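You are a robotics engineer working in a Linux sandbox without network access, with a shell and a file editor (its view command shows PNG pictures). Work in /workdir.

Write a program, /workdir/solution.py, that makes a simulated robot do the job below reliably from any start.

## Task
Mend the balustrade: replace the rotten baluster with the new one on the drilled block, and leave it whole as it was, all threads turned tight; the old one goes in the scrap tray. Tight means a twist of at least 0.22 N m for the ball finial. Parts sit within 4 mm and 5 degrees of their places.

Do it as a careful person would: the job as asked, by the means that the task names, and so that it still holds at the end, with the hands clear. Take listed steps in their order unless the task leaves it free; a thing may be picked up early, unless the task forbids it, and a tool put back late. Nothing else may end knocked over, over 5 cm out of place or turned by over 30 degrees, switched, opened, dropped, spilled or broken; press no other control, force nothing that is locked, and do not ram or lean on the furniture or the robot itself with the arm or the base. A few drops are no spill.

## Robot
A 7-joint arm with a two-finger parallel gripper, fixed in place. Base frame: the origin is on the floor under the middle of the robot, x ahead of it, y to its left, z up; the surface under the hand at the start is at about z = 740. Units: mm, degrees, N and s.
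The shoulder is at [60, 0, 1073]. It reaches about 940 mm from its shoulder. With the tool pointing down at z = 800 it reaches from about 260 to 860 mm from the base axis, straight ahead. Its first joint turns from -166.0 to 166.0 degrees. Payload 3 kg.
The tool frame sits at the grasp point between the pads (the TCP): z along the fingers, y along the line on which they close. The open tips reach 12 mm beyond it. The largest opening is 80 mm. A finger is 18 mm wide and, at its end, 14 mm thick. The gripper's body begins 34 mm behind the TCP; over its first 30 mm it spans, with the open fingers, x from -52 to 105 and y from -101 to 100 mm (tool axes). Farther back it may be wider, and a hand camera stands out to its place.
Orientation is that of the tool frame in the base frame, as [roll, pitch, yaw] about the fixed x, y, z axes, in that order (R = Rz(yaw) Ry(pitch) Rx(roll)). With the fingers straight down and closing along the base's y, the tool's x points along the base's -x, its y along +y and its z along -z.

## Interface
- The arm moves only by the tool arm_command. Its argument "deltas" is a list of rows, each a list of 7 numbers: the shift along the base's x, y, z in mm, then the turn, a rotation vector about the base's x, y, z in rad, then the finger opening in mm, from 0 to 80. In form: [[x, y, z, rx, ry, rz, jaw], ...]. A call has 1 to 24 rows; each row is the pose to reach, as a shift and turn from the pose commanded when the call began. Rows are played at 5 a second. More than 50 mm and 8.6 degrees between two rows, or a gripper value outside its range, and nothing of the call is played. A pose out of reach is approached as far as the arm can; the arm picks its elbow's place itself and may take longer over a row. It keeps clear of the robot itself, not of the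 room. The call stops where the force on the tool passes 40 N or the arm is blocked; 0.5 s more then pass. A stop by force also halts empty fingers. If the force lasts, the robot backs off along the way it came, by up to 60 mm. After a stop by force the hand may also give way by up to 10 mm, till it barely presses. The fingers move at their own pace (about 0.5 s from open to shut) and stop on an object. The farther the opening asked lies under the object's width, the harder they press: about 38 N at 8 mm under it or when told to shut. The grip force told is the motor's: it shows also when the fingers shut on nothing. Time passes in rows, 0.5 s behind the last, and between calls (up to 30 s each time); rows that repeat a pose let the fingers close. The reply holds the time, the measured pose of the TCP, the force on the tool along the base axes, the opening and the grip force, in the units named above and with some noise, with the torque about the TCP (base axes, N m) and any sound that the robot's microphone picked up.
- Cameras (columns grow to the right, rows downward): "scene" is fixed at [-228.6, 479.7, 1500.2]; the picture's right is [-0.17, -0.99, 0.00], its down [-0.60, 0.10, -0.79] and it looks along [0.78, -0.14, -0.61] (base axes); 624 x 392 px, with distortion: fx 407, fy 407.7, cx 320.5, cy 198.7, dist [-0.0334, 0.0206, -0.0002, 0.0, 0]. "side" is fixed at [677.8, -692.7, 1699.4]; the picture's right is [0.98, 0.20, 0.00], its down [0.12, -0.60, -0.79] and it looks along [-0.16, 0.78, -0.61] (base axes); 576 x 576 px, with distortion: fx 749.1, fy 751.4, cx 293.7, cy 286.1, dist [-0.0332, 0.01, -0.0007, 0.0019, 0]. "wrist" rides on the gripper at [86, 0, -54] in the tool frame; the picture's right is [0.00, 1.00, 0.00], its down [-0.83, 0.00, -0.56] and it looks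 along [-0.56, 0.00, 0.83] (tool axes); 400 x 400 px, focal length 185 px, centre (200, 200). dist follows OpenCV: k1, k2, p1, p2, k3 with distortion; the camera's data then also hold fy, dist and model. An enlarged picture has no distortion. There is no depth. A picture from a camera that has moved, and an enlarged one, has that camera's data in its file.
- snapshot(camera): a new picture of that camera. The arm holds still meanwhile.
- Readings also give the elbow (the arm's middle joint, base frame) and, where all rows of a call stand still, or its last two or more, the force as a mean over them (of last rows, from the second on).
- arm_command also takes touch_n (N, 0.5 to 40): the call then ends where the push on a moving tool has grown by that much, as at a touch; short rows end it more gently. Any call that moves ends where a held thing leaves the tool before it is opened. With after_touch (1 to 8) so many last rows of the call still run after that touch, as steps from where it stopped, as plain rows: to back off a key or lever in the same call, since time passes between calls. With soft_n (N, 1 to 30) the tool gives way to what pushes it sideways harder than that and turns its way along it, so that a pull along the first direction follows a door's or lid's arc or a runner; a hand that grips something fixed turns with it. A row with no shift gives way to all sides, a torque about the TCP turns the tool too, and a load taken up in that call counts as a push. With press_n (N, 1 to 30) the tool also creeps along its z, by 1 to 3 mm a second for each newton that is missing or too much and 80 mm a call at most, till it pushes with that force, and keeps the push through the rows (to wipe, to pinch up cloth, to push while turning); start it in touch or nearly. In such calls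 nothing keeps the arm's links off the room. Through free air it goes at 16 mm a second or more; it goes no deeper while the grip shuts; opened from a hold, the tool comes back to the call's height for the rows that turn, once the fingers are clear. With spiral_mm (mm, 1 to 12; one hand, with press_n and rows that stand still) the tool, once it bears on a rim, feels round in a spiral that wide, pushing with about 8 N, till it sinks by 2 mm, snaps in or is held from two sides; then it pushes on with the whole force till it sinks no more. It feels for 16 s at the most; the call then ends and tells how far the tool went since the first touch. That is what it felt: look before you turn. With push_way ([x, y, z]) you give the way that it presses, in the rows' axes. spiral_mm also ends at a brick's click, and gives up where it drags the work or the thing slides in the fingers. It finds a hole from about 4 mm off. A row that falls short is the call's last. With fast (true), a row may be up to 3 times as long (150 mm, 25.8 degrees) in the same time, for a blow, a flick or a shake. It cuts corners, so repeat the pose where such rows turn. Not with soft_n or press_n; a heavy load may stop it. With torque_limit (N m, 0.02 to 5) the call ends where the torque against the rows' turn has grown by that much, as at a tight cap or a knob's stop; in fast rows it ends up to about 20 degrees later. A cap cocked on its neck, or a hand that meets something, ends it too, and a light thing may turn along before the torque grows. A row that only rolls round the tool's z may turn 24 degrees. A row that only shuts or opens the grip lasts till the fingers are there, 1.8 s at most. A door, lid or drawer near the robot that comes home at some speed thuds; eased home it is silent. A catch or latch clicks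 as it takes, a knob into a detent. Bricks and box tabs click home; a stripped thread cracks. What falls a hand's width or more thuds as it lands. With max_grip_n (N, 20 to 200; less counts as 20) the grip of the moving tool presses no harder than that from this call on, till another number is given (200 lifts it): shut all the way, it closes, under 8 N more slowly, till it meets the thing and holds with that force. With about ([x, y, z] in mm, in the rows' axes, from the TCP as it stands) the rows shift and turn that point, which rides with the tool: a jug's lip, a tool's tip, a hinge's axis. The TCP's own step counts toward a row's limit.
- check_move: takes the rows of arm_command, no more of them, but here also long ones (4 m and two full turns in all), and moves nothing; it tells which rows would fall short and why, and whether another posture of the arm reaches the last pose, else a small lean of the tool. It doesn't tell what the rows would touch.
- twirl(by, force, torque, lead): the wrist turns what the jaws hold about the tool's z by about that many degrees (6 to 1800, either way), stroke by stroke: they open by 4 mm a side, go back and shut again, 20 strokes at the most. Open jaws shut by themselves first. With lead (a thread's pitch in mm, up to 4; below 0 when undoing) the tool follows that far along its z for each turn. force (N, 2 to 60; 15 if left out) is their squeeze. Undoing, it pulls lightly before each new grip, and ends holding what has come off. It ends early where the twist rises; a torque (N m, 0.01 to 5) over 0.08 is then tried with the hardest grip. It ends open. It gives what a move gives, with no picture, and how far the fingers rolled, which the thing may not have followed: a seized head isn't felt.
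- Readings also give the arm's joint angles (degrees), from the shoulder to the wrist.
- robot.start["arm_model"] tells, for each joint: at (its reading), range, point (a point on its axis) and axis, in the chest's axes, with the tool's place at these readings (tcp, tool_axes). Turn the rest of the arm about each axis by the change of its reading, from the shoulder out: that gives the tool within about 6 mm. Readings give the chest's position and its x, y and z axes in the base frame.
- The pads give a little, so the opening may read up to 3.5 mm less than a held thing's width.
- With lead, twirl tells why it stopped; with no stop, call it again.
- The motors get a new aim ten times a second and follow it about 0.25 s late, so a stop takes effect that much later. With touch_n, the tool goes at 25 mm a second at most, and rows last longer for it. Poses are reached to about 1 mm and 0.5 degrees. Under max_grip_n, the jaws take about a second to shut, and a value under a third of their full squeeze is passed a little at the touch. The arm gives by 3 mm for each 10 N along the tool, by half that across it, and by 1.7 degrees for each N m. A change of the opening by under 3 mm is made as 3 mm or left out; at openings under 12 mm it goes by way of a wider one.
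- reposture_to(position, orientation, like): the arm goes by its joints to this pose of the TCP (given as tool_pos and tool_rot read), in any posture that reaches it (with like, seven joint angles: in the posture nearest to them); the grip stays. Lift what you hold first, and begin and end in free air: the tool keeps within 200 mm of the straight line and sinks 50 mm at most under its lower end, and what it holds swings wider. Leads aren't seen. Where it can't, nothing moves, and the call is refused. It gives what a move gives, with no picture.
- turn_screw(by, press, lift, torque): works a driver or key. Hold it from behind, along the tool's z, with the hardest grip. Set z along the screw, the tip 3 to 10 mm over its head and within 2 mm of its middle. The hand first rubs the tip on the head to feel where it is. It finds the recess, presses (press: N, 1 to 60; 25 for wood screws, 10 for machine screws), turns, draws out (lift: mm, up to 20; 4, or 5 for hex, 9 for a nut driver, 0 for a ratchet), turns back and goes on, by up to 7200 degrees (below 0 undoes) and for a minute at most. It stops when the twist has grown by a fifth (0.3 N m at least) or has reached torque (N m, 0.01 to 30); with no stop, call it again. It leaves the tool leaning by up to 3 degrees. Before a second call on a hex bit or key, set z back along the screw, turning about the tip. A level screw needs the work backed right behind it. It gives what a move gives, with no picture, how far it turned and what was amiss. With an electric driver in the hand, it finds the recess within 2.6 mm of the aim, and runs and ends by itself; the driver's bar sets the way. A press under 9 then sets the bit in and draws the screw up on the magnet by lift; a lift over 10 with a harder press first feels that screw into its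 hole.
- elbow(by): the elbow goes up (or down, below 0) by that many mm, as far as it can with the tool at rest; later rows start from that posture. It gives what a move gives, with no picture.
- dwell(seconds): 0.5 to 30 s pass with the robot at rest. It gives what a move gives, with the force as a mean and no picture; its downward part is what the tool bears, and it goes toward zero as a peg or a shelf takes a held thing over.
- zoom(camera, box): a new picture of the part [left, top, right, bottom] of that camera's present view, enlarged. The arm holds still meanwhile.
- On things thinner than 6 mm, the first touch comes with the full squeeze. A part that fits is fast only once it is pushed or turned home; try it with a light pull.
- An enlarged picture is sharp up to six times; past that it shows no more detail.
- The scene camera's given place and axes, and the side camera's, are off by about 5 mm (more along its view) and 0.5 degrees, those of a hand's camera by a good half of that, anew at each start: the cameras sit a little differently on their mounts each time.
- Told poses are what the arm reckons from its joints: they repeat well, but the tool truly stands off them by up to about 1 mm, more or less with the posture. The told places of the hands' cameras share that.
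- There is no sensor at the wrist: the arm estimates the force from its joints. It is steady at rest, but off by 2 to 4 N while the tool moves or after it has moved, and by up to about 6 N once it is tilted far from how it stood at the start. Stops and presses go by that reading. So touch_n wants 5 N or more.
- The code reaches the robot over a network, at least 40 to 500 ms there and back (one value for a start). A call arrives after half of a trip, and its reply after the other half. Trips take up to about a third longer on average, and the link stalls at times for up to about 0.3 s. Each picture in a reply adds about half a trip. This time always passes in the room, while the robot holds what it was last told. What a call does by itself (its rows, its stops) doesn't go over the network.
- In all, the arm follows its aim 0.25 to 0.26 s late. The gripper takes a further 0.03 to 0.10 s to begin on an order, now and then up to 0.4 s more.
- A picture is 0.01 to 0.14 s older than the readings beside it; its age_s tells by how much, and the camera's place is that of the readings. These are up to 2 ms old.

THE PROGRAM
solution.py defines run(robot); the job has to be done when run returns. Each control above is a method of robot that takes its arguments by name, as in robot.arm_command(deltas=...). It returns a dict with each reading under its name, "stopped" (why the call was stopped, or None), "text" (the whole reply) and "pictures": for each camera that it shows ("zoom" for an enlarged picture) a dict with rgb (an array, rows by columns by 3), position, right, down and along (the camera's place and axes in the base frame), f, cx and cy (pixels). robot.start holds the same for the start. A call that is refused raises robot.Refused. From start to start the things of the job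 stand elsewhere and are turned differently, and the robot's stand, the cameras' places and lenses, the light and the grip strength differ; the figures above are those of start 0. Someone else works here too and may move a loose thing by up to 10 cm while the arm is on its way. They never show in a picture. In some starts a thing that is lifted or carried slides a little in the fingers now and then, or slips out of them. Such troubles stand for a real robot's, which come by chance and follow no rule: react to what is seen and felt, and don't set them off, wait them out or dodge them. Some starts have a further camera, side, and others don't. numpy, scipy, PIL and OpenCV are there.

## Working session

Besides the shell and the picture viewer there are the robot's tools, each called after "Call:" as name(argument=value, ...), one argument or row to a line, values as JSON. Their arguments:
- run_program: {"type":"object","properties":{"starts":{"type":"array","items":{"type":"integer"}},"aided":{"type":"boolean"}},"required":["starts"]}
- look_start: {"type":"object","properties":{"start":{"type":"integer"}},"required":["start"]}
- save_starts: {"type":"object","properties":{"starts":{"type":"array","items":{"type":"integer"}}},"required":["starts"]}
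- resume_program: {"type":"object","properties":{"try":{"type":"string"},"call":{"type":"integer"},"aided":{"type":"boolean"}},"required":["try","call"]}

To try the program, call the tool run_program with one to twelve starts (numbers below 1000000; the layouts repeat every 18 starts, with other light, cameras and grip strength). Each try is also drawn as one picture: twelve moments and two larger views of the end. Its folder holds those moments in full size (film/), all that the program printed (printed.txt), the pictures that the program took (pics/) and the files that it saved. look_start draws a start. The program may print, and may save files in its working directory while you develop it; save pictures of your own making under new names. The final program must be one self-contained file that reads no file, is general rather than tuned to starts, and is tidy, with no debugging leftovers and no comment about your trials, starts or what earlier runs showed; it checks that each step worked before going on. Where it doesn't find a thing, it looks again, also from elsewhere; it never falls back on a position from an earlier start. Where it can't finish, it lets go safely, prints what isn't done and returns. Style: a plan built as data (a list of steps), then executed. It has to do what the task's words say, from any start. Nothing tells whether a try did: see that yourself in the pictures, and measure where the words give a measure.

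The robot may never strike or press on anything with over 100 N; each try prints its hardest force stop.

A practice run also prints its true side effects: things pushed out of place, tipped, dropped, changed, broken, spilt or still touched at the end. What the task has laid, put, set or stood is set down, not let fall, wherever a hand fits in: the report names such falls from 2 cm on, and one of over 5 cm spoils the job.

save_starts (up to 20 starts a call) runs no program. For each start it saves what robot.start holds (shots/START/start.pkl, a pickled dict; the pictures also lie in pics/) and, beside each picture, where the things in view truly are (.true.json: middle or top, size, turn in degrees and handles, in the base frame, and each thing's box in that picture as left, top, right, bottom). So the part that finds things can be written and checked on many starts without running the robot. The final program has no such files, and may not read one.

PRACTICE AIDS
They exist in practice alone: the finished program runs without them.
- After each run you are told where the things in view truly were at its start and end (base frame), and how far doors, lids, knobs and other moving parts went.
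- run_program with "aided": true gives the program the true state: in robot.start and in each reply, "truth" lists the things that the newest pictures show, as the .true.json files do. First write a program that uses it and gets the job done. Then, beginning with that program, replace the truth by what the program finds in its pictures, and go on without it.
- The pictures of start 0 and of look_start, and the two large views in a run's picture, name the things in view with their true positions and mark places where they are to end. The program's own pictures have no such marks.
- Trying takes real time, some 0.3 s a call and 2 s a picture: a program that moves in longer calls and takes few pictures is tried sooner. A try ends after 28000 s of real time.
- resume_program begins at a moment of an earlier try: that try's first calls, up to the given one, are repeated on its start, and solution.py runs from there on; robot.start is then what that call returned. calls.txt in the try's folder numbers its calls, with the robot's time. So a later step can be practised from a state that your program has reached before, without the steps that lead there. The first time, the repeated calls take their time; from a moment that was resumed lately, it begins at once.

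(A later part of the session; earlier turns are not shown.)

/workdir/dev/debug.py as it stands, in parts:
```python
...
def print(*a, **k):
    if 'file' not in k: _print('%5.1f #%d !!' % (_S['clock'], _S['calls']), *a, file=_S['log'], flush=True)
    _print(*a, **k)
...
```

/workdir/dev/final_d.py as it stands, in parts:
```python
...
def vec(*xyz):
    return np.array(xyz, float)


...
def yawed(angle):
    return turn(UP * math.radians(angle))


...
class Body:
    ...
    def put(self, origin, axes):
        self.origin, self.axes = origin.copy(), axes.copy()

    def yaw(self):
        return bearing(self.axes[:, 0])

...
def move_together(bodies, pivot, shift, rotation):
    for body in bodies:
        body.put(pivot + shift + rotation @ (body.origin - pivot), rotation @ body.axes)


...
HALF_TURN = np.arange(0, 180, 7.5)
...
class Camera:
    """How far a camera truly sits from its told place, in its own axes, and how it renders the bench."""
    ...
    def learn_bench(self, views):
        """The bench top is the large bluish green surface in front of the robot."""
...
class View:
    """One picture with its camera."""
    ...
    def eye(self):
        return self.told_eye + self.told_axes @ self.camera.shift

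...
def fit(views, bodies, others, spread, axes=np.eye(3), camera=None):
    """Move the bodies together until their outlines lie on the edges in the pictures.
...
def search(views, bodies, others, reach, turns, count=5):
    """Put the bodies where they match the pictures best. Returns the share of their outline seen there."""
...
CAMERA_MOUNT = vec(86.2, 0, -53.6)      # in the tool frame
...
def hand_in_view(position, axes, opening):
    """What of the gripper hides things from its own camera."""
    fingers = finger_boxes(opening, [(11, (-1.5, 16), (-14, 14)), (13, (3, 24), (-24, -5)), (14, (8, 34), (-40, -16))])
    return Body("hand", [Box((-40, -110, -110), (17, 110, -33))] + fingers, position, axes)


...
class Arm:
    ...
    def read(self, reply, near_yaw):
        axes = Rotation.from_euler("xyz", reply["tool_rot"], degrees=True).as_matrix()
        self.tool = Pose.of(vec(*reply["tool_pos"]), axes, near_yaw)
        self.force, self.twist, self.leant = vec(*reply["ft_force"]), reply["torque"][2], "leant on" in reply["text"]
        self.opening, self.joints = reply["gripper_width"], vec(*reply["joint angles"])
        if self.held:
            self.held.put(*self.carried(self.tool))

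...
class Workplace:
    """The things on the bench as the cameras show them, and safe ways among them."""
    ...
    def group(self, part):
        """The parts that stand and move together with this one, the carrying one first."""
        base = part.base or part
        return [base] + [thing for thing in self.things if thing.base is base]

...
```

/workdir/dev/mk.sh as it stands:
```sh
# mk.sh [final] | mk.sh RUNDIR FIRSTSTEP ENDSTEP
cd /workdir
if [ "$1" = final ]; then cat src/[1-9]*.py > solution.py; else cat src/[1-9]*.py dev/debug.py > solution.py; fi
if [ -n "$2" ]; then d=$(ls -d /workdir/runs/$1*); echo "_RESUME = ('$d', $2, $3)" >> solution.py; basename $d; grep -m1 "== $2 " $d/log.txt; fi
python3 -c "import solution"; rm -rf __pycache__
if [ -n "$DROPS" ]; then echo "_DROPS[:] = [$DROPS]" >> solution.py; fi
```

View /workdir/runs/113_start826/film.png

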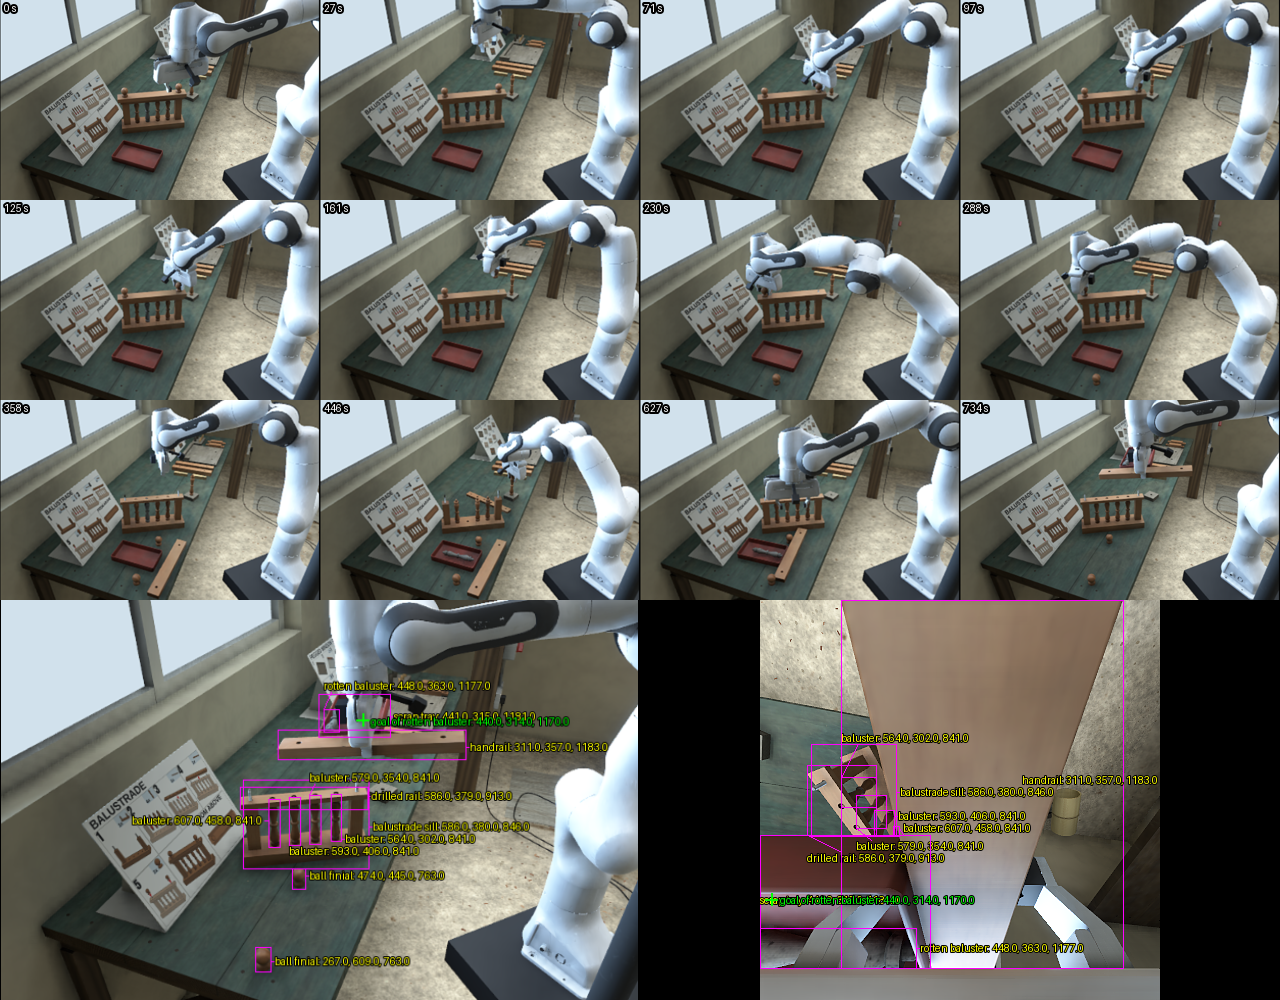

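View /workdir/runs/113_start822/film.png

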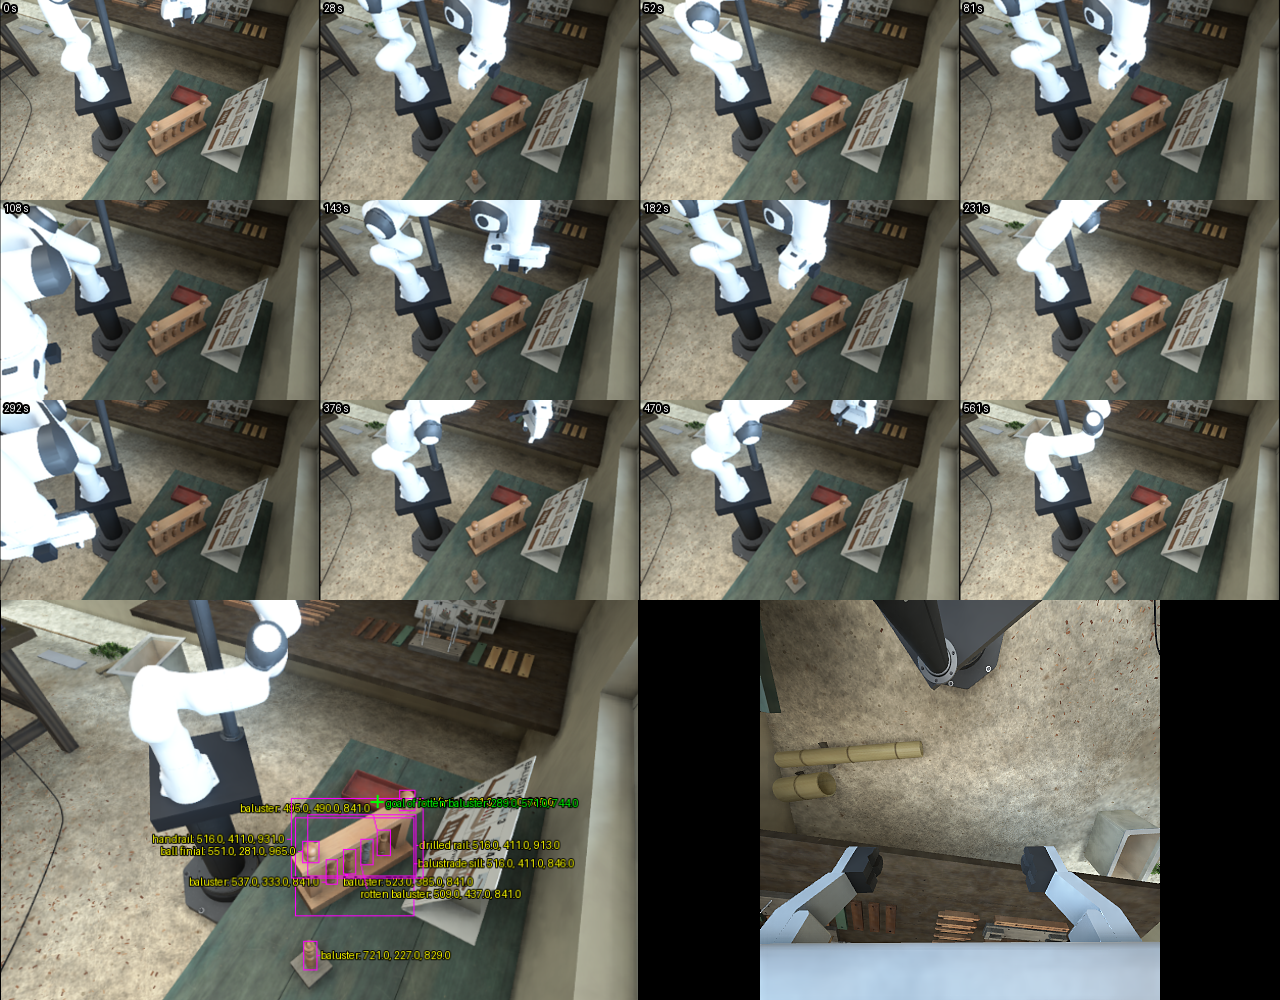

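```bash
cd /workdir && md5sum solution.py && ls runs/113_start822/pics | grep png | head -20 | tr '\n' ' '; ls runs/113_start826/pics | grep png | tail -30 | tr '\n' ' '; cat src/40_search.py; cat dev/mont.py
```

```text
c50993bfa22dc58f9eb2b64e50ea583b  solution.py
000_scene.png 000_side.png 000_wrist.png 003_wrist.png 006_wrist.png 008_wrist.png 011_wrist.png 013_wrist.png 016_wrist.png 018_wrist.png 021_wrist.png 024_wrist.png 031_wrist.png 038_wrist.png 040_wrist.png 043_wrist.png 045_wrist.png 048_wrist.png 050_wrist.png 053_wrist.png 269_zoom.png 273_zoom.png 279_zoom.png 280_zoom.png 283_zoom.png 286_wrist.png 293_wrist.png 294_wrist.png 296_wrist.png 300_wrist.png 306_zoom.png 318_wrist.png 320_wrist.png 323_zoom.png 325_zoom.png 327_zoom.png 330_zoom.png 343_wrist.png 345_wrist.png 348_zoom.png 350_zoom.png 352_zoom.png 355_zoom.png 358_wrist.png 366_zoom.png 370_wrist.png 377_zoom.png 381_wrist.png 388_zoom.png 391_wrist.png def level_grid(middle, reach, cell, z):
    """Points at height z on a square grid about middle; the first index runs along x."""
    steps = np.arange(-round(reach / cell), round(reach / cell) + 1) * cell
    x, y = np.meshgrid(middle[0] + steps, middle[1] + steps, indexing="ij")
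    return np.dstack([x, y, np.full_like(x, z)])


def likely_places(views, bodies, others, reach, turns, count):
    """Shifts and turns on the level that put the bodies on their tint, and their surroundings off it."""
    lead, random, cell = bodies[0], np.random.default_rng(0), 5.0 if reach > 200 else 3.0
    inside = np.vstack([body.fill(7) for body in bodies if body.tint == lead.tint]) - lead.origin
    around = inside[random.integers(len(inside), size=2000)] + [15 * heading(a) for a in random.uniform(0, 360, 2000)]
    around = around[cKDTree(inside).query(around)[0] > 11][:80]
    points = np.vstack([inside[random.integers(len(inside), size=120)], around])
    weights = np.r_[np.full(120, 1 / 120), np.full(len(around), -0.7 / len(around))]
    heights = np.round((lead.origin[2] + points[:, 2]) / 8) * 8
    rim, half = int(np.hypot(points[:, 0], points[:, 1]).max() / cell) + 2, round(reach / cell)
    hiding = [body for body in others if not isinstance(body.solids[0], Pan)]
    levels, masks = {}, [cv2.erode(view.clear_of(hiding), np.ones((5, 5))) for view in views]
    for z in set(heights):
        grid = level_grid(lead.origin, (half + rim) * cell, cell, z)
        tint, seen = np.sum([view.tint_at(lead.tint, grid, mask) for view, mask in zip(views, masks)], axis=0)
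        levels[z] = ((tint + 0.06) / (seen + 0.3)).astype(np.float32)
    scores = np.zeros((len(turns), 2 * half + 1, 2 * half + 1), np.float32)
    for score, angle in zip(scores, turns):
        corners = np.rint(points @ yawed(angle).T / cell).astype(int) + rim
        for (i, j, _), z, weight in zip(corners, heights, weights):
            score += np.float32(weight) * levels[z][i:i + 2 * half + 1, j:j + 2 * half + 1]
    away = np.linalg.norm((level_grid(lead.origin, half * cell, cell, 0) - SHOULDER)[..., :2], axis=2)
    scores[:, (away < 200) | (away > 1000)] = -1
    places, apart = [], round(20 / cell)
    for _ in range(count):
        k, i, j = np.unravel_index(np.argmax(scores), scores.shape)
        places.append((float(scores[k, i, j]), vec(i - half, j - half, 0) * cell, turns[k]))
        scores[max(k - 2, 0):k + 3, max(i - apart, 0):i + apart + 1, max(j - apart, 0):j + apart + 1] = -1
    return [place for place in places if place[0] > max(0.15, 0.6 * places[0][0])]


def tint_share(views, body, others, name):
    """How much of what the pictures show of a body has this tint."""
    total = np.array([0.0, 3.0])
    for view in views:
        points = body.fill(6)
        points = points[::1 + len(points) // 300]
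        for other in others:
            points = points[~other.blocks(points, view.eye)] if other is not body else points
        if len(points):
            inner = view.clear_of([]) * cv2.erode(view.clear_of([]) - view.clear_of([body]), np.ones((3, 3)))
            total += np.sum(view.tint_at(name, points[None], inner), axis=(1, 2))
    return total[0] / total[1]


def search(views, bodies, others, reach, turns, count=5):
    """Put the bodies where they match the pictures best. Returns the share of their outline seen there."""
    start = [body.pose() for body in bodies]
    best = (0.0, 0.0, start)
    for score, shift, angle in likely_places(views, bodies, others, reach, turns, count):
        move_together(bodies, start[0][0], shift, yawed(angle))
        seen = fit(views, bodies, others, (8, 8, 0, 0, 0, 6 if len(turns) > 1 else 0))
        best = max(best, (seen + score, seen, [body.pose() for body in bodies]), key=lambda b: b[0])
        for body, pose in zip(bodies, start):
            body.put(*pose)
    for body, pose in zip(bodies, best[2]):
        body.put(*pose)
    return best[1]


def fit_held(view, part, others, tool):
    """Fit a part that may have slid down between the fingers or swung about their line. Returns the share seen."""
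    (origin, axes), line, found = part.pose(), tool.axes[:, 1], []
    pivot = part.local(tool.backed(-7).position) * UP * (part.kind is BALUSTER)
    skew = 8.0 if part.kind is BALUSTER and not part.is_righted_by(tool) else 0.3   # its middle ring holds no direction
    for swung in (0, -4, 4, -14, 14, -28, 28, -42, 42, -56, 56, -70, 70):
        pinch, turned = origin + axes @ pivot, turn(math.radians(swung) * line) @ axes
        for slid, play in ((0, 1), (3, 2), (7, 2), (11, 2), (15, 2), (20, 3)):
            part.put(pinch - turned @ pivot - slid * UP, turned)
            spread = (1 + play, 0.5, play, 0.3, play + min(abs(swung) / 4, 7), skew)
            seen = fit([view], [part], others, spread, tool.axes)
            change = (np.linalg.norm(part.world(pivot) - pinch) + 0.5 * angle_between(part.axes[:, 2], axes[:, 2])
                      + 3 / skew * angle_between(part.axes @ axes.T @ line, line))
            found.append((seen + 0.5 * tint_share([view], part, [], part.tint) - 0.004 * change, seen, part.pose()))
        _, seen, pose = max(found, key=lambda entry: entry[0])
        if swung > 0 and seen > 0.75 or swung > 20 and part.kind is not BALUSTER:
            break
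    part.put(*pose)
    return seen


class Bench:
    """Where the bench top is free, and how high the things on it stand that have no model."""

    MIDDLE, REACH, CELL, TALL = vec(250, 0, 0), 850.0, 10.0, 270.0

    def __init__(self, views, known, z):
        self.z = z
        self.grid = level_grid(self.MIDDLE, self.REACH, self.CELL, z)
        # The bright hand tints the picture near it, so that part counts half.
        masks = [(view.clear_of([]) + cv2.erode(view.clear_of([]), np.ones((131, 41)))) / 2 for view in views]
        height = np.full(self.grid.shape[:2], self.TALL)
        for level in np.arange(self.TALL - 15, -1, -15):
            open_air = [view.tint_at("bench", self.grid + level * UP, mask)[0] for view, mask in zip(views, masks)]
            height[np.sum(open_air, axis=0) > 0.9] = level
        patches, _ = ndimage.label(ndimage.binary_opening(height == 0, np.ones((5, 5))))
        large = (np.bincount(patches.ravel()) > 150)[patches] & (patches > 0)
        top = cv2.fillConvexPoly(np.zeros(large.shape, np.uint8), cv2.convexHull(np.argwhere(large)[:, ::-1]), 1) > 0
        height[self.distance_to(known) < 30] = 0
        height = ndimage.grey_opening(height, 2)
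        self.room, self.inland = self.distance_from(~top | (height > 0)), self.distance_from(~top)
        radius = np.linalg.norm(self.grid[..., :2] - SHOULDER[:2], axis=2)
        beyond = top[self.cells(SHOULDER + 0.85 * (self.grid - SHOULDER))] & (radius > 760)
        height[(ndimage.distance_transform_edt(top) < 3) & ~beyond | (radius > 1000)] = 0
        self.height = height
        flank = ndimage.minimum_filter(height, 3)
        self.points = np.vstack([(self.grid + level * UP)[(height >= level) & (flank < level + 15)]
                                 for level in np.arange(15, self.TALL + 1, 15)])

    def cells(self, points):
        index = np.rint((points[..., :2] - self.grid[0, 0, :2]) / self.CELL).astype(int)
        return tuple(np.moveaxis(np.clip(index, 0, len(self.grid) - 1), -1, 0))

    def distance_to(self, bodies):
        """For each cell, how far it lies from the ground that the bodies cover."""
        covered = np.zeros(self.grid.shape[:2], bool)
        for body in bodies:
            covered[self.cells(body.fill(7))] = True
        return self.distance_from(covered)

    def distance_from(self, cells):
        return ndimage.distance_transform_edt(~cells) * self.CELL
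import sys,cv2,numpy as np
# usage: mont.py out cols size files...
out=sys.argv[1]; cols=int(sys.argv[2]); sz=int(sys.argv[3]); fs=sys.argv[4:]
ims=[]
for f in fs:
    im=cv2.imread(f); k=sz/max(im.shape[:2]); im=cv2.resize(im,None,fx=k,fy=k,interpolation=cv2.INTER_AREA if k<1 else cv2.INTER_CUBIC)
    cv2.putText(im,f.split('/')[-1][:-4],(3,12),0,0.45,(0,255,255),1); ims.append(im)
h=max(i.shape[0] for i in ims); w=max(i.shape[1] for i in ims)
rows=(len(ims)+cols-1)//cols; M=np.zeros((rows*h,cols*w,3),np.uint8)
for i,im in enumerate(ims): M[i//cols*h:i//cols*h+im.shape[0],i%cols*w:i%cols*w+im.shape[1]]=im
cv2.imwrite(out,M)
```

```bash
cd /workdir && python3 dev/mont.py dev/m.png 5 300 $(ls runs/113_start822/pics/*wrist.png | head -15) && cat runs/113_start822/pics/003_wrist.json; cat src/30_vision.py
```

```text
{"position": [395.4, 301.7, 1284.9], "right": [-0.6688, 0.7435, 0.0039], "down": [0.6681, 0.5986, 0.442], "along": [0.3263, 0.2981, -0.897], "f": 185.2, "cx": 200.0, "cy": 200.0, "age_s": 0.02}

# ---------------------------------------------------------------- pictures

def ramp(values, low, high):
    return np.clip((values - low) / (high - low), 0, 1).astype(np.float32)


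def log_colours(rgb):
    """Brightness, warmth and yellowness; a change of light only shifts the first."""
    r, g, b = np.log(rgb).transpose(2, 0, 1)
    return np.dstack([(r + g + b) / 3, r - g, g - b])


class Camera:
    """How far a camera truly sits from its told place, in its own axes, and how it renders the bench."""

    def __init__(self):
        self.shift, self.rotation, self.bench_colour = np.zeros(3), np.eye(3), None

    def learn_bench(self, views):
        """The bench top is the large bluish green surface in front of the robot."""
        x, y = np.meshgrid(np.arange(-200, 1000, 10.0), np.arange(-900, 900, 10.0))
        plane = np.dstack([x, y, np.full_like(x, BENCH_Z)])
        near = np.abs(np.hypot(x, y) - 675) < 325
        colours = np.vstack([v.sample(v.colour, v.project(plane)[0])[near & v.shows(plane)] for v in views])
        colours = colours[colours[:, 0] <= np.percentile(colours[:, 0], 85)]
        middle = np.median(colours[colours[:, 1] <= np.percentile(colours[:, 1], 15)], axis=0)
        for _ in range(5):
            middle = np.median(colours[(np.abs(colours - middle) < [0.8, 0.07, 0.1]).all(1)], axis=0)
        self.bench_colour = middle


class View:
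    """One picture with its camera."""

    def __init__(self, picture, camera, hand):
        self.camera, self.hand, self.tints = camera, hand, {}
        self.told_eye = vec(*picture["position"])
        self.told_axes = Rotation.from_matrix(np.array([picture[k] for k in ("right", "down", "along")]).T).as_matrix()
        self.f, self.centre = float(picture["f"]), vec(picture["cx"], picture["cy"]) - 0.5
        self.rgb = np.ascontiguousarray(picture["rgb"], np.uint8)
        if picture.get("dist") is not None:
            lens, plain = (np.array([[self.f, 0, self.centre[0]], [0, fy, self.centre[1]], [0, 0, 1]])
                           for fy in (picture.get("fy", self.f), self.f))
            self.rgb = cv2.undistort(self.rgb, lens, np.array(picture["dist"], float), None, plain)
        rgb = self.rgb.astype(np.float32)
        self.colour = log_colours(cv2.GaussianBlur(rgb + 10, (0, 0), 0.8))
        self.relief = 1.2 * cv2.GaussianBlur(log_colours(rgb + 30), (0, 0), 0.8)    # keeps dark edges in place
        self.size = vec(self.rgb.shape[1], self.rgb.shape[0])

    @property
    def eye(self):
        return self.told_eye + self.told_axes @ self.camera.shift

    @property
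    def axes(self):
        return self.told_axes @ self.camera.rotation

    def project(self, points):
        local = (points - self.eye) @ self.axes
        depth = np.maximum(local[..., 2], 1e-3)
        return self.centre + self.f * local[..., :2] / depth[..., None], depth

    def shows(self, points, margin=2):
        pixels, depth = self.project(points)
        return (depth > 20) & np.all((pixels > margin) & (pixels < self.size - 1 - margin), -1)

    def sample(self, image, pixels):
        return cv2.remap(image, pixels.astype(np.float32), None, cv2.INTER_LINEAR, borderMode=cv2.BORDER_REPLICATE)

    def tint(self, name):
        """For each pixel, from 0 to 1, how much it looks like bench, wood, red plastic or grey wood."""
        if not self.tints:
            light, warm, yellow = (self.colour - self.camera.bench_colour).transpose(2, 0, 1)
            red = ramp(warm - yellow, 0.36, 0.5) * ramp(warm, 0.35, 0.5)
            bench = self.bench_mask(light, warm, yellow)
            self.tints = {"bench": bench, "red": red, "wood": ramp(warm, 0.15, 0.36) * (1 - red),
                          "grey": ramp(warm, 0.4, 0.2) * (1 - bench)}
        return self.tints[name]

    def bench_mask(self, light, warm, yellow):
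        """Plainly green pixels, and the worn patches that join them without a sharp edge."""
        calm = cv2.GaussianBlur(warm + 0.12 * np.maximum(light, 0), (0, 0), 1.2)
        loose = (calm < 0.22) & (np.abs(yellow - 0.02) < 0.12) & (light > -1.0) & (self.clear_of([]) > 0)
        plain = ndimage.binary_opening(loose & (calm < 0.1), np.ones((3, 3)))
        patches, count = ndimage.label(loose & (ndimage.gaussian_gradient_magnitude(light, 0.8) < 0.035))
        green = np.r_[0, ndimage.mean(plain, patches, np.arange(1, count + 1))] > 0.5
        return cv2.morphologyEx((plain | green[patches]).astype(np.float32), cv2.MORPH_CLOSE, np.ones((3, 3)))

    def clear_of(self, bodies):
        """0 where the gripper or one of the bodies covers the picture, 1 elsewhere."""
        mask = np.ones(self.rgb.shape[:2], np.float32)
        for body in bodies + self.hand:
            for solid in body.solids:
                pixels, depth = self.project(body.world(solid.fill(15)))
                if (depth > 10).any():
                    cv2.fillConvexPoly(mask, cv2.convexHull(pixels[depth > 10].astype(np.int32)), 0)
        return mask

    def tint_at(self, name, points, clear):
        """A tint at a grid of points, and where the picture shows them."""
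        pixels = self.project(points)[0]
        seen = self.shows(points) * self.sample(clear, pixels)
        return self.sample(self.tint(name), pixels) * seen, seen

    def outline(self, bodies, others):
        """The samples of the bodies' edges that this picture should show."""
        eye = self.eye
        spacing = max(2.0, 7 * np.linalg.norm(bodies[0].origin - eye) / self.f)
        rows = np.vstack([body.edges(eye, spacing) for body in bodies])
        rows = rows[self.shows(rows[:, :3], 4)]
        for body in bodies + others + self.hand:
            if len(rows):
                rows = rows[~body.blocks(rows[:, :3], eye)]
        return rows


class EdgeSearch:
    """How strong the picture's edges are across each sample of a model's outline."""

    STEPS = 48

    def __init__(self, view, rows, body, reach):
        points, self.weight = rows[:, :3], rows[:, 6]
        pixels, depth = view.project(points)
        tangent = view.project(points + 0.1 * rows[:, 3:6])[0] - pixels
        tangent /= np.linalg.norm(tangent, axis=1, keepdims=True) + 1e-9
        normal = tangent[:, ::-1] * [1, -1]
        pixel = depth / view.f
        self.noise = np.hypot(0.15, 0.45 * pixel)
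        self.step = np.maximum(reach / self.STEPS, pixel / 3)
        offsets = np.arange(-self.STEPS, self.STEPS + 1) * (self.step / pixel)[:, None]
        across = pixels[:, None] + offsets[..., None] * normal[:, None]
        gap = np.maximum(1.0, self.step / pixel)[:, None, None] * normal[:, None]
        change = sum(view.sample(view.relief, across + gap + k * tangent[:, None])
                     - view.sample(view.relief, across - gap + k * tangent[:, None]) for k in (-2, 0, 2)) / 3
        self.strength = np.linalg.norm(change * [1.0, 1.6, 1.0], axis=2)
        if body.tint == "wood":     # lines drawn on the bench are no edges of it
            self.strength *= 1 - np.minimum(*(view.sample(view.tint("bench"), across + k * gap) for k in (-4, 4)))

        local = (points - view.eye) @ view.axes
        by_local = np.c_[normal, -(normal * local[:, :2]).sum(1) / local[:, 2]]
        by_world = by_local @ view.axes.T
        self.by_body = np.c_[by_world, np.cross(points - body.origin, by_world)]
        self.by_camera = -np.c_[by_local, np.cross(local, by_local)]

    def peaks(self, count=4):
        """The strongest edges across each sample: their offsets in mm and how much they count."""
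        s = self.strength
        height = np.where((s[:, 1:-1] > s[:, :-2]) & (s[:, 1:-1] >= s[:, 2:]), s[:, 1:-1], 0)
        index = np.argsort(-height, axis=1)[:, :count]
        before, top, after = (np.take_along_axis(s, index + k, 1) for k in range(3))
        between = np.clip(0.5 * (before - after) / np.minimum(before - 2 * top + after, -1e-9), -1, 1)
        height = np.take_along_axis(height, index, 1)
        return (index + 1 + between - self.STEPS) * self.step[:, None], height ** 2 / (height ** 2 + 0.06 ** 2)

    def score(self, changes):
        """For each change of pose, how well the outline would lie on edges."""
        worth = ndimage.maximum_filter1d(self.strength / (self.strength + 0.12), 5, axis=1)
        worth -= worth.mean(1, keepdims=True)
        keep = np.arange(0, len(worth), 1 + len(worth) // 250)
        index = np.rint(changes @ self.by_body[keep].T / self.step[keep]).astype(int) + self.STEPS
        return (worth[keep, np.clip(index, 0, 2 * self.STEPS)] * self.weight[keep]).sum(1)


def fit(views, bodies, others, spread, axes=np.eye(3), camera=None):
    """Move the bodies together until their outlines lie on the edges in the pictures.

    spread is how far the pose may be off: mm along the axes, then degrees about them. With camera,
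    that camera's seat is corrected too. Returns the share of the outline that was seen, counted
    for the direction in which it holds the bodies worst.
    """
    lead, others = bodies[0], [b for b in others if b not in bodies]
    sigma = np.r_[spread[:3], np.radians(spread[3:]), (3.0,) * 3, (0.006,) * 3] + 1e-7
    if camera is None:
        sigma[6:] = 1e-7
    frame = np.kron(np.eye(2), axes)
    extent = np.linalg.norm(lead.fill(200) - lead.origin, axis=1).max()
    widest = max(3.0, 1.3 * (sigma[:3].max() + extent * sigma[3:6].max()))
    total = np.zeros(12)
    for stage, reach in enumerate((widest, min(widest, 5.0), 3.0, 2.0)):
        outlines = [(view, view.outline(bodies, others)) for view in views]
        searches = [EdgeSearch(view, rows, lead, reach) for view, rows in outlines if len(rows) > 5]
        if not searches:
            return 0.0
        change = np.zeros(12)
        if stage == 0:
            random, width = np.random.default_rng(0), sigma[:6]
            for _ in range(4):
                tried = change[:6] + np.vstack([np.zeros(6), random.uniform(-1, 1, (2500, 6))]) * width
                change[:6] = tried[np.argmax(sum(s.score(tried @ frame.T) for s in searches))]
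                width = width * 0.45
        slopes = np.vstack([np.c_[s.by_body @ frame, s.by_camera * (camera is not None)] for s in searches])
        offsets, worth = (np.vstack(x) for x in zip(*(s.peaks() for s in searches)))
        noise, weight = (np.concatenate([getattr(s, k) for s in searches]) for k in ("noise", "weight"))
        for blur in np.geomspace(reach / 3, reach / 12, 8):
            miss = offsets - (slopes @ change)[:, None]
            share = worth * np.exp(-0.5 * miss ** 2 / (blur ** 2 + 2 * noise[:, None] ** 2))
            share /= share.sum(1, keepdims=True) + 0.15
            w = 0.2 * weight / noise ** 2
            normal = (slopes.T * (w * share.sum(1))) @ slopes + np.diag(sigma ** -2.0)
            pull = slopes.T @ (w * (share * offsets).sum(1)) - total / sigma ** 2
            change = sigma * np.linalg.solve(normal * np.outer(sigma, sigma), pull * sigma)
        total += change
        motion = frame @ change[:6]
        move_together(bodies, lead.origin.copy(), motion[:3], turn(motion[3:]))
        if camera is not None:
            camera.shift = camera.shift + camera.rotation @ change[6:9]
            camera.rotation = camera.rotation @ turn(change[9:])
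    on_edge = ((np.abs(miss) < 0.3 + 2 * noise[:, None]) & (worth > 0.3)).any(1)
    holds = weight[:, None] * (slopes[:, :3] @ axes.T @ lead.axes) ** 2
    return min(on_edge @ weight / (weight.sum() + 3), ((on_edge @ holds + 4) / (holds.sum(0) + 5)).min())
```

View /workdir/dev/m.png

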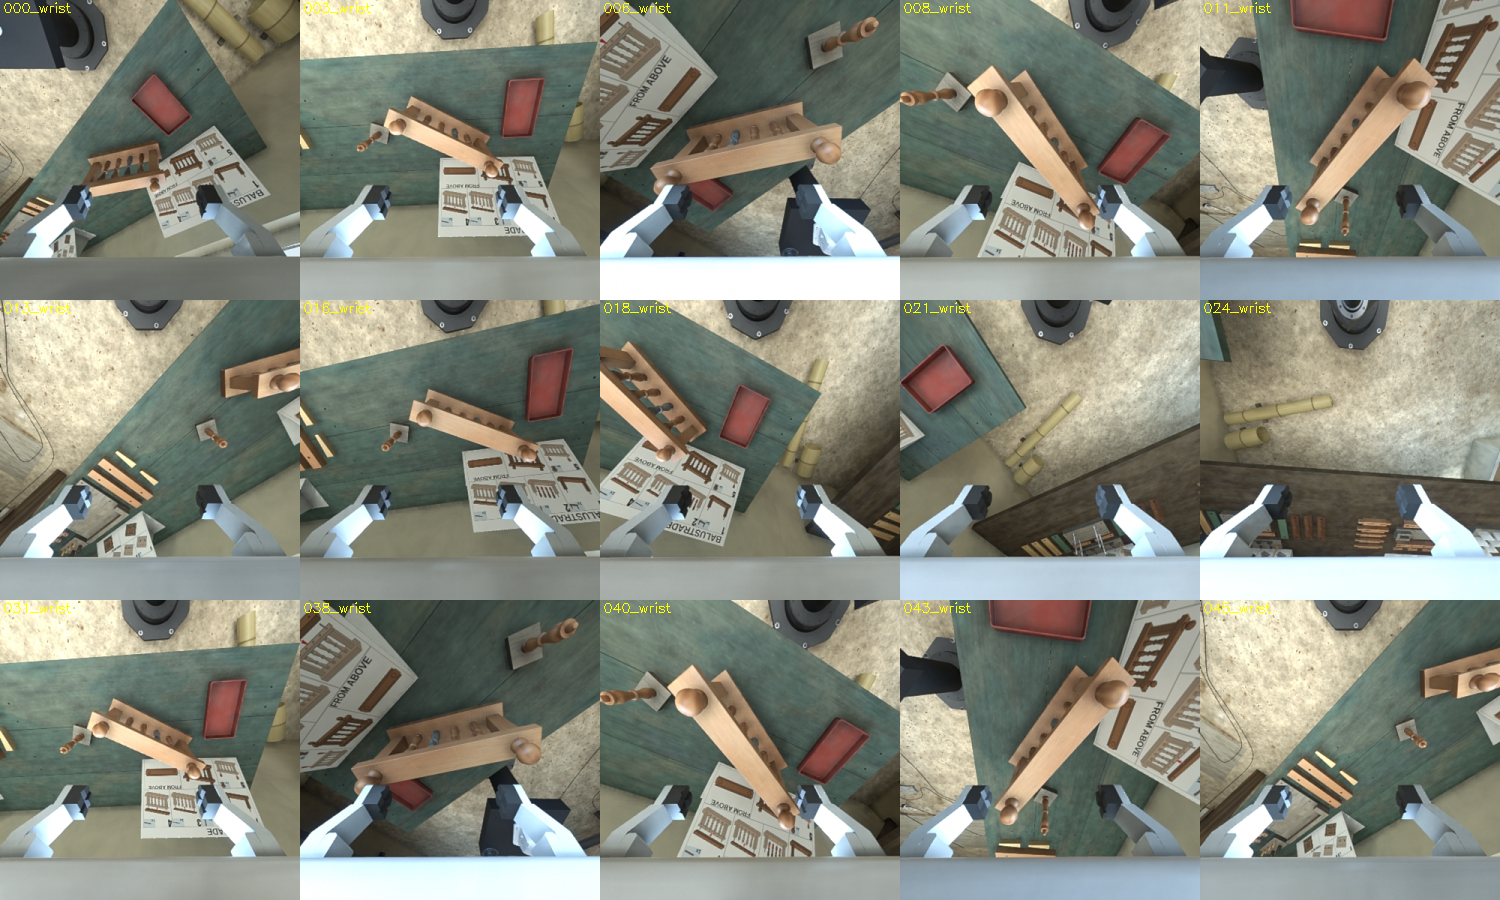

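```bash
cd /workdir && cat dev/util.py | head -40; cat > dev/t822.py <<'EOF'
import glob, json, sys
exec(''.join(open(f).read() for f in sorted(glob.glob('/workdir/src/[1-9]*.py'))))
np.set_printoptions(precision=2, suppress=True, linewidth=200)
CAM = np.array([[0, 1, 0], [-0.83, 0, -0.56], [-0.56, 0, 0.83]]); CAM /= np.linalg.norm(CAM, axis=1, keepdims=True)
def load(run, name, camera, opening=80):
    f = glob.glob('/workdir/runs/%s*/pics/%s*.png' % (run, name))[0]
    p = json.load(open(f[:-4] + '.json')); p['rgb'] = cv2.imread(f)[..., ::-1].copy(); hand = []
    for k in ('position', 'right', 'down', 'along'): p[k] = np.array(p[k], float)
    if 'wrist' in f or 'zoom' in f:
        R = np.array([p[k] for k in ('right', 'down', 'along')]).T @ CAM
        R = Rotation.from_matrix(R).as_matrix()
        hand = [hand_in_view(p['position'] - R @ CAMERA_MOUNT, R, opening)]
    return View(p, camera, hand)
class Fake(Workplace):
    def __init__(s):
        global Arm, Eyes
        A, E = Arm, Eyes; Arm = lambda r: None; Eyes = lambda r, a: None
        Workplace.__init__(s, None); Arm, Eyes = A, E
if __name__ == '__main__':
    run = '113_start822'; cam = Camera(); cam.learn_bench([load(run, '000_wrist', cam)]); print(cam.bench_colour)
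    w = Fake(); frame = w.group(w.sill)
    for first, rest in (('003', ['006', '008', '011']), ('031', ['038', '040', '043'])):
        cam.shift, cam.rotation = np.zeros(3), np.eye(3)
        move_together(frame, w.sill.origin, vec(516, 411, 740) - w.sill.origin, yawed(-75 - w.sill.yaw()))
        views = [load(run, first, cam)]
        print('seek', search(views, frame, [], 140, np.arange(-20, 21, 5.0), 8), w.sill.origin, w.sill.yaw())
        views += [load(run, n, cam) for n in rest]
        for k in range(3):
            print('fit', fit(views, frame, [], (4, 4, 1.5, 0.1, 0.1, 1), camera=cam), w.sill.origin, w.sill.yaw(), cam.shift, np.degrees(Rotation.from_matrix(cam.rotation).as_rotvec()))
EOF
python3 dev/t822.py
```

```text
import glob,pickle,sys,json
src=''.join(open(f).read() for f in sorted(glob.glob('/workdir/src/[1-9]*.py')))
exec(compile(src,'solution','exec'))
np.set_printoptions(precision=2,suppress=True,linewidth=200)
def mkview(d,cam): return View(d['pic'],cam,[hand_in_view(d['p'],d['R'],d['w'])] if d['camera']=='wrist' else [])
def load(f,mount):
    d=pickle.load(open(f,'rb')); v=mkview(d,mount); v.d=d; return v
def draw(v,bodies,others=[],k=2,crop=None):
    im=cv2.resize(v.rgb[...,::-1],None,fx=k,fy=k,interpolation=cv2.INTER_CUBIC)
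    rows=v.outline(bodies,[o for o in others if o not in bodies]); px=(v.project(rows[:,:3])[0]+.5)*k-.5
    for p,w in zip(px,rows[:,6]): cv2.circle(im,(int(p[0]*16),int(p[1]*16)),16,(0,255,0) if w==1 else (255,0,255),-1,cv2.LINE_AA,4)
    return im
def sheet(ims,cols,out='/workdir/dev/m.png'):
    h=max(i.shape[0] for i in ims); w=max(i.shape[1] for i in ims)
    rows=(len(ims)+cols-1)//cols; M=np.zeros((rows*h,cols*w,3),np.uint8)
    for i,im in enumerate(ims): M[i//cols*h:i//cols*h+im.shape[0],i%cols*w:i%cols*w+im.shape[1]]=im
    cv2.imwrite(out,M)
def assembly(x,y,yaw):
    s=Body('sill',SILL,(x,y,740),yawed(yaw)); A=s.axes
    return [s,Body('dr',DRILLED_RAIL,s.world((0,0,173)),A),Body('hr',HANDRAIL,s.world((0,0,191)),A)]+[Body('b',BALUSTER,s.world((x,0,101)),A) for x in SOCKET_X]+[Body('f',FINIAL,s.world((x,0,202+FINIAL_FOOT)),A) for x in STUD_X]
[ 4.61 -0.17  0.09]
seek 0.7521274831339253 [515.97 404.2  740.  ] -75.05375084980547
fit 0.8270958511330094 [516.38 412.24 739.48] -75.04535865240382 [ 4.58  3.5  -0.67] [-0.2   0.19 -0.01]
fit 0.8152015053321958 [516.42 412.24 739.48] -75.07710892207146 [ 4.64  3.53 -0.66] [-0.19  0.18  0.01]
fit 0.8228451656720929 [516.44 412.25 739.49] -75.1023271792143 [ 4.75  3.5  -0.67] [-0.2   0.16  0.04]
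seek 0.7102256491133851 [516.37 404.31 740.  ] -75.04649644404081
fit 0.8242466099537828 [516.53 412.24 739.49] -75.09292882836314 [ 4.54  3.56 -0.58] [-0.18  0.19  0.03]
fit 0.8238172140554231 [516.57 412.24 739.5 ] -75.15104349715352 [ 4.66  3.58 -0.59] [-0.18  0.17  0.08]
fit 0.8208951895724009 [516.57 412.24 739.52] -75.19467933997386 [ 4.72  3.59 -0.59] [-0.18  0.15  0.12]
```

```bash
cd /workdir && sh dev/mk.sh && printf '\nPLAN[2:] = []\nRETRIES = 0\n' >> solution.py
```

```text
(no output)
```

Call:
run_program(
  starts=[822],
  aided=true,
)

```text
start 822: the program ran to its end; ended at 40 s after 18 calls; force stops 0; side effects: none; picture: runs/114_start822/film.png
truly, at the start (base frame, mm): balustrade sill middle [516.0, 411.0, 846.0], turned -75.0 degrees; baluster middle [495.0, 490.0, 841.0], turned -75.0 degrees; baluster middle [721.0, 227.0, 829.0], turned -67.0 degrees; baluster middle [523.0, 385.0, 841.0], turned -75.0 degrees; baluster middle [537.0, 333.0, 841.0], turned -75.0 degrees; drilled rail middle [516.0, 411.0, 913.0], turned -75.0 degrees; handrail middle [516.0, 411.0, 931.0], turned -75.0 degrees; ball finial middle [481.0, 542.0, 965.0], turned -75.0 degrees; ball finial middle [551.0, 281.0, 965.0], turned -75.0 degrees; rotten baluster middle [509.0, 437.0, 841.0], turned -75.0 degrees; scrap tray top [289.0, 571.0, 744.0], turned -45.0 degrees
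truly, at the end (base frame, mm): balustrade sill middle [516.0, 411.0, 846.0], turned -75.0 degrees; baluster middle [495.0, 490.0, 841.0], turned -75.0 degrees; baluster middle [721.0, 227.0, 829.0], turned -67.0 degrees; baluster middle [523.0, 385.0, 841.0], turned -75.0 degrees; baluster middle [537.0, 333.0, 841.0], turned -75.0 degrees; drilled rail middle [516.0, 411.0, 913.0], turned -75.0 degrees; handrail middle [516.0, 411.0, 931.0], turned -75.0 degrees; ball finial middle [481.0, 542.0, 965.0], turned -75.0 degrees; ball finial middle [551.0, 281.0, 965.0], turned -75.0 degrees; rotten baluster middle [509.0, 437.0, 841.0], turned -75.0 degrees; scrap tray top [289.0, 571.0, 744.0], turned -45.0 degrees
The balustrade is mended.
```

```bash
cd /workdir && cp dev/final_d.py solution.py; grep -v "hop<\|follow\|gap" runs/114_start822/log.txt | cut -c1-200 | head -30
```

```text
  0.0 #0 == 0 find the balustrade
 19.4 #8 fit0 size_up<find_balustrade v6 sill 9 0.81 [516.3 411.2 739.5] yaw 104.9 tilt 0.0 d [ 0.5  7.9 -0.5] true [516.0, 411.0, 846.0] -75.0 0
 19.4 #8 == 1 look the bench over
 40.1 #18 !! The balustrade is mended.
```

```bash
cd /workdir && head -12 runs/113_start822/calls.txt | tr '\n' ';'; echo; head -12 runs/114_start822/calls.txt | tr '\n' ';'; echo; for r in 113 114; do for f in $(ls runs/${r}_start822/pics/*wrist.json | head -6); do echo $r $(basename $f) $(cut -c1-150 $f); done; done; ls runs/113_start822 runs/114_start822; cat runs/113_start822/pics/031_wrist.json
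```

```text
1 6.9 s arm_command;2 7.0 s snapshot;3 12.2 s arm_command;4 12.3 s snapshot;5 15.9 s arm_command;6 16.0 s snapshot;7 19.5 s arm_command;8 19.6 s snapshot;9 24.3 s arm_command;10 24.4 s snapshot;11 27.9 s arm_command;12 28.1 s snapshot;
1 6.7 s arm_command;2 6.8 s snapshot;3 12.0 s arm_command;4 12.2 s snapshot;5 15.7 s arm_command;6 15.8 s snapshot;7 19.4 s arm_command;8 19.5 s snapshot;9 24.2 s arm_command;10 24.3 s snapshot;11 27.8 s arm_command;12 28.0 s snapshot;
113 000_wrist.json {"position": [121.0, 521.3, 1273.4], "right": [0.0027, 1.0, -0.0005], "down": [0.8267, -0.002, 0.5626], "along": [0.5626, -0.0019, -0.8267], "f": 185.
113 003_wrist.json {"position": [395.4, 301.7, 1284.9], "right": [-0.6688, 0.7435, 0.0039], "down": [0.6681, 0.5986, 0.442], "along": [0.3263, 0.2981, -0.897], "f": 185.
113 006_wrist.json {"position": [648.7, 407.2, 1154.6], "right": [0.0212, -0.9997, -0.0], "down": [-0.8966, -0.0191, 0.4426], "along": [-0.4424, -0.0093, -0.8967], "f":
113 008_wrist.json {"position": [473.2, 278.2, 1155.3], "right": [-0.9458, 0.3248, -0.0007], "down": [0.2909, 0.8481, 0.4429], "along": [0.1444, 0.4186, -0.8966], "f": 1
113 011_wrist.json {"position": [412.1, 486.8, 1155.1], "right": [0.625, 0.7806, -0.0028], "down": [0.7017, -0.5604, 0.4399], "along": [0.3419, -0.277, -0.898], "f": 185
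113 013_wrist.json {"position": [544.7, 1.1, 1275.3], "right": [0.0033, 1.0, -0.0029], "down": [0.8973, -0.0017, 0.4414], "along": [0.4414, -0.004, -0.8973], "f": 185.2,
114 000_wrist.json {"position": [121.0, 521.3, 1273.4], "right": [0.0027, 1.0, -0.0005], "down": [0.8267, -0.002, 0.5626], "along": [0.5626, -0.0019, -0.8267], "f": 185.
114 003_wrist.json {"position": [394.6, 301.6, 1284.9], "right": [-0.6669, 0.7452, 0.001], "down": [0.6674, 0.5967, 0.4455], "along": [0.3314, 0.2977, -0.8952], "f": 185
114 006_wrist.json {"position": [648.8, 407.4, 1154.6], "right": [0.0253, -0.9996, -0.0037], "down": [-0.8962, -0.0243, 0.4431], "along": [-0.443, -0.0078, -0.8965], "f"
114 008_wrist.json {"position": [473.3, 278.9, 1155.3], "right": [-0.9472, 0.3208, -0.0003], "down": [0.2881, 0.8512, 0.4387], "along": [0.141, 0.4154, -0.8987], "f": 18
114 011_wrist.json {"position": [411.7, 487.1, 1154.6], "right": [0.6227, 0.7824, -0.0022], "down": [0.7021, -0.5577, 0.4427], "along": [0.3452, -0.2772, -0.8967], "f":
114 013_wrist.json {"position": [544.6, 0.7, 1275.5], "right": [0.0048, 1.0, 0.0016], "down": [0.8971, -0.005, 0.4416], "along": [0.4416, -0.0006, -0.8973], "f": 185.2,
runs/113_start822:
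calls.txt
film
film.png
pics
printed.txt
solution.py

runs/114_start822:
calls.txt
film
film.png
fits.pkl
log.txt
pics
printed.txt
rec.pkl
solution.py
{"position": [394.3, 295.5, 1285.2], "right": [-0.6634, 0.7483, -0.0018], "down": [0.6715, 0.5963, 0.44], "along": [0.3304, 0.2907, -0.898], "f": 185.2, "cx": 200.0, "cy": 200.0, "age_s": 0.04}
```

```bash
cd /workdir && cat > dev/t822b.py <<'EOF'
exec(open('/workdir/dev/t822.py').read().split("if __name__")[0])
for run in ('113_start822', '114_start822'):
    cams = {n: Camera() for n in ('scene', 'side', 'wrist')}
    first = [load(run, '000_' + n, cams[n]) for n in cams]
    for v in first: v.camera.learn_bench([v])
    cam = cams['wrist']; print(run, [c.bench_colour for c in cams.values()])
    w = Fake(); frame = w.group(w.sill)
    print('first', search(first, frame, [], 800, HALF_TURN, 8), w.sill.origin, w.sill.yaw())
    views = [load(run, '003', cam)]
    print('seek', search(views, frame, [], 140, np.arange(-20, 21, 5.0), 8), w.sill.origin, w.sill.yaw())
    views += [load(run, n, cam) for n in ['006', '008', '011']]
    pose = [p.pose() for p in frame]
    for off in ([0, 0, 0], [1, 0, 0], [-1, 0, 0], [0, 1, 0], [0, -1, 0], [0, 0, 1], [0, 0, -1]):
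        for p, q in zip(frame, pose): p.put(*q)
        cam.shift, cam.rotation = np.zeros(3), np.eye(3)
        for v in views: v.told_eye = v.told_eye + off
        print(off, 'fit %.2f' % fit(views, frame, [], (4, 4, 1.5, 0.1, 0.1, 1), camera=cam), w.sill.origin, '%.1f' % w.sill.yaw(), cam.shift, np.degrees(Rotation.from_matrix(cam.rotation).as_rotvec()))
        for v in views: v.told_eye = v.told_eye - off
EOF
python3 dev/t822b.py
```

```text
113_start822 [array([ 4.5 , -0.06,  0.13], dtype=float32), array([ 4.53, -0.12,  0.12], dtype=float32), array([ 4.61, -0.17,  0.09], dtype=float32)]
first 0.4314886037572636 [518.21 411.74 740.  ] 105.06944465436676
seek 0.7421222513905088 [515.95 404.19 740.  ] 104.94350225559386
[0, 0, 0] fit 0.82 [516.39 412.24 739.48] 104.9 [ 4.58  3.5  -0.65] [-0.2   0.19 -0.  ]
[1, 0, 0] fit 0.83 [517.38 412.24 739.48] 104.9 [ 4.58  3.54 -0.64] [-0.19  0.19 -0.  ]
[-1, 0, 0] fit 0.53 [513.84 408.74 739.8 ] 104.8 [ 6.15 -1.8  -2.11] [-0.43 -0.14  0.06]
[0, 1, 0] fit 0.54 [514.81 409.75 739.81] 104.8 [ 6.15 -1.9  -2.17] [-0.45 -0.14  0.08]
[0, -1, 0] fit 0.55 [514.83 407.85 739.83] 104.8 [ 6.05 -1.9  -2.02] [-0.46 -0.13  0.07]
[0, 0, 1] fit 0.55 [514.84 408.9  740.03] 104.8 [ 6.07 -2.29 -1.29] [-0.46 -0.13  0.08]
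[0, 0, -1] fit 0.55 [514.79 408.97 739.61] 104.8 [ 6.04 -1.58 -2.78] [-0.46 -0.12  0.08]
114_start822 [array([ 4.5 , -0.06,  0.13], dtype=float32), array([ 4.53, -0.12,  0.12], dtype=float32), array([ 4.61, -0.17,  0.09], dtype=float32)]
first 0.4314886037572636 [518.21 411.74 740.  ] 105.06944465436676
seek 0.7268444539752993 [515.99 404.4  740.  ] 104.92199594157452
[0, 0, 0] fit 0.54 [514.91 408.23 739.76] 104.8 [ 6.6  -1.87 -1.97] [-0.4  -0.23  0.08]
[1, 0, 0] fit 0.82 [517.35 412.22 739.49] 104.9 [ 4.8   3.48 -0.65] [-0.2   0.15  0.  ]
[-1, 0, 0] fit 0.54 [513.9  408.25 739.75] 104.8 [ 6.57 -1.83 -2.  ] [-0.4  -0.23  0.07]
[0, 1, 0] fit 0.81 [516.35 413.21 739.49] 104.9 [ 4.82  3.46 -0.65] [-0.2   0.15 -0.  ]
[0, -1, 0] fit 0.82 [516.37 411.22 739.5 ] 104.9 [ 4.79  3.46 -0.65] [-0.2   0.15  0.  ]
[0, 0, 1] fit 0.81 [516.36 412.22 739.7 ] 104.9 [4.82 3.12 0.08] [-0.2   0.15  0.01]
[0, 0, -1] fit 0.81 [516.37 412.23 739.29] 104.9 [ 4.81  3.82 -1.36] [-0.2   0.15  0.  ]
```

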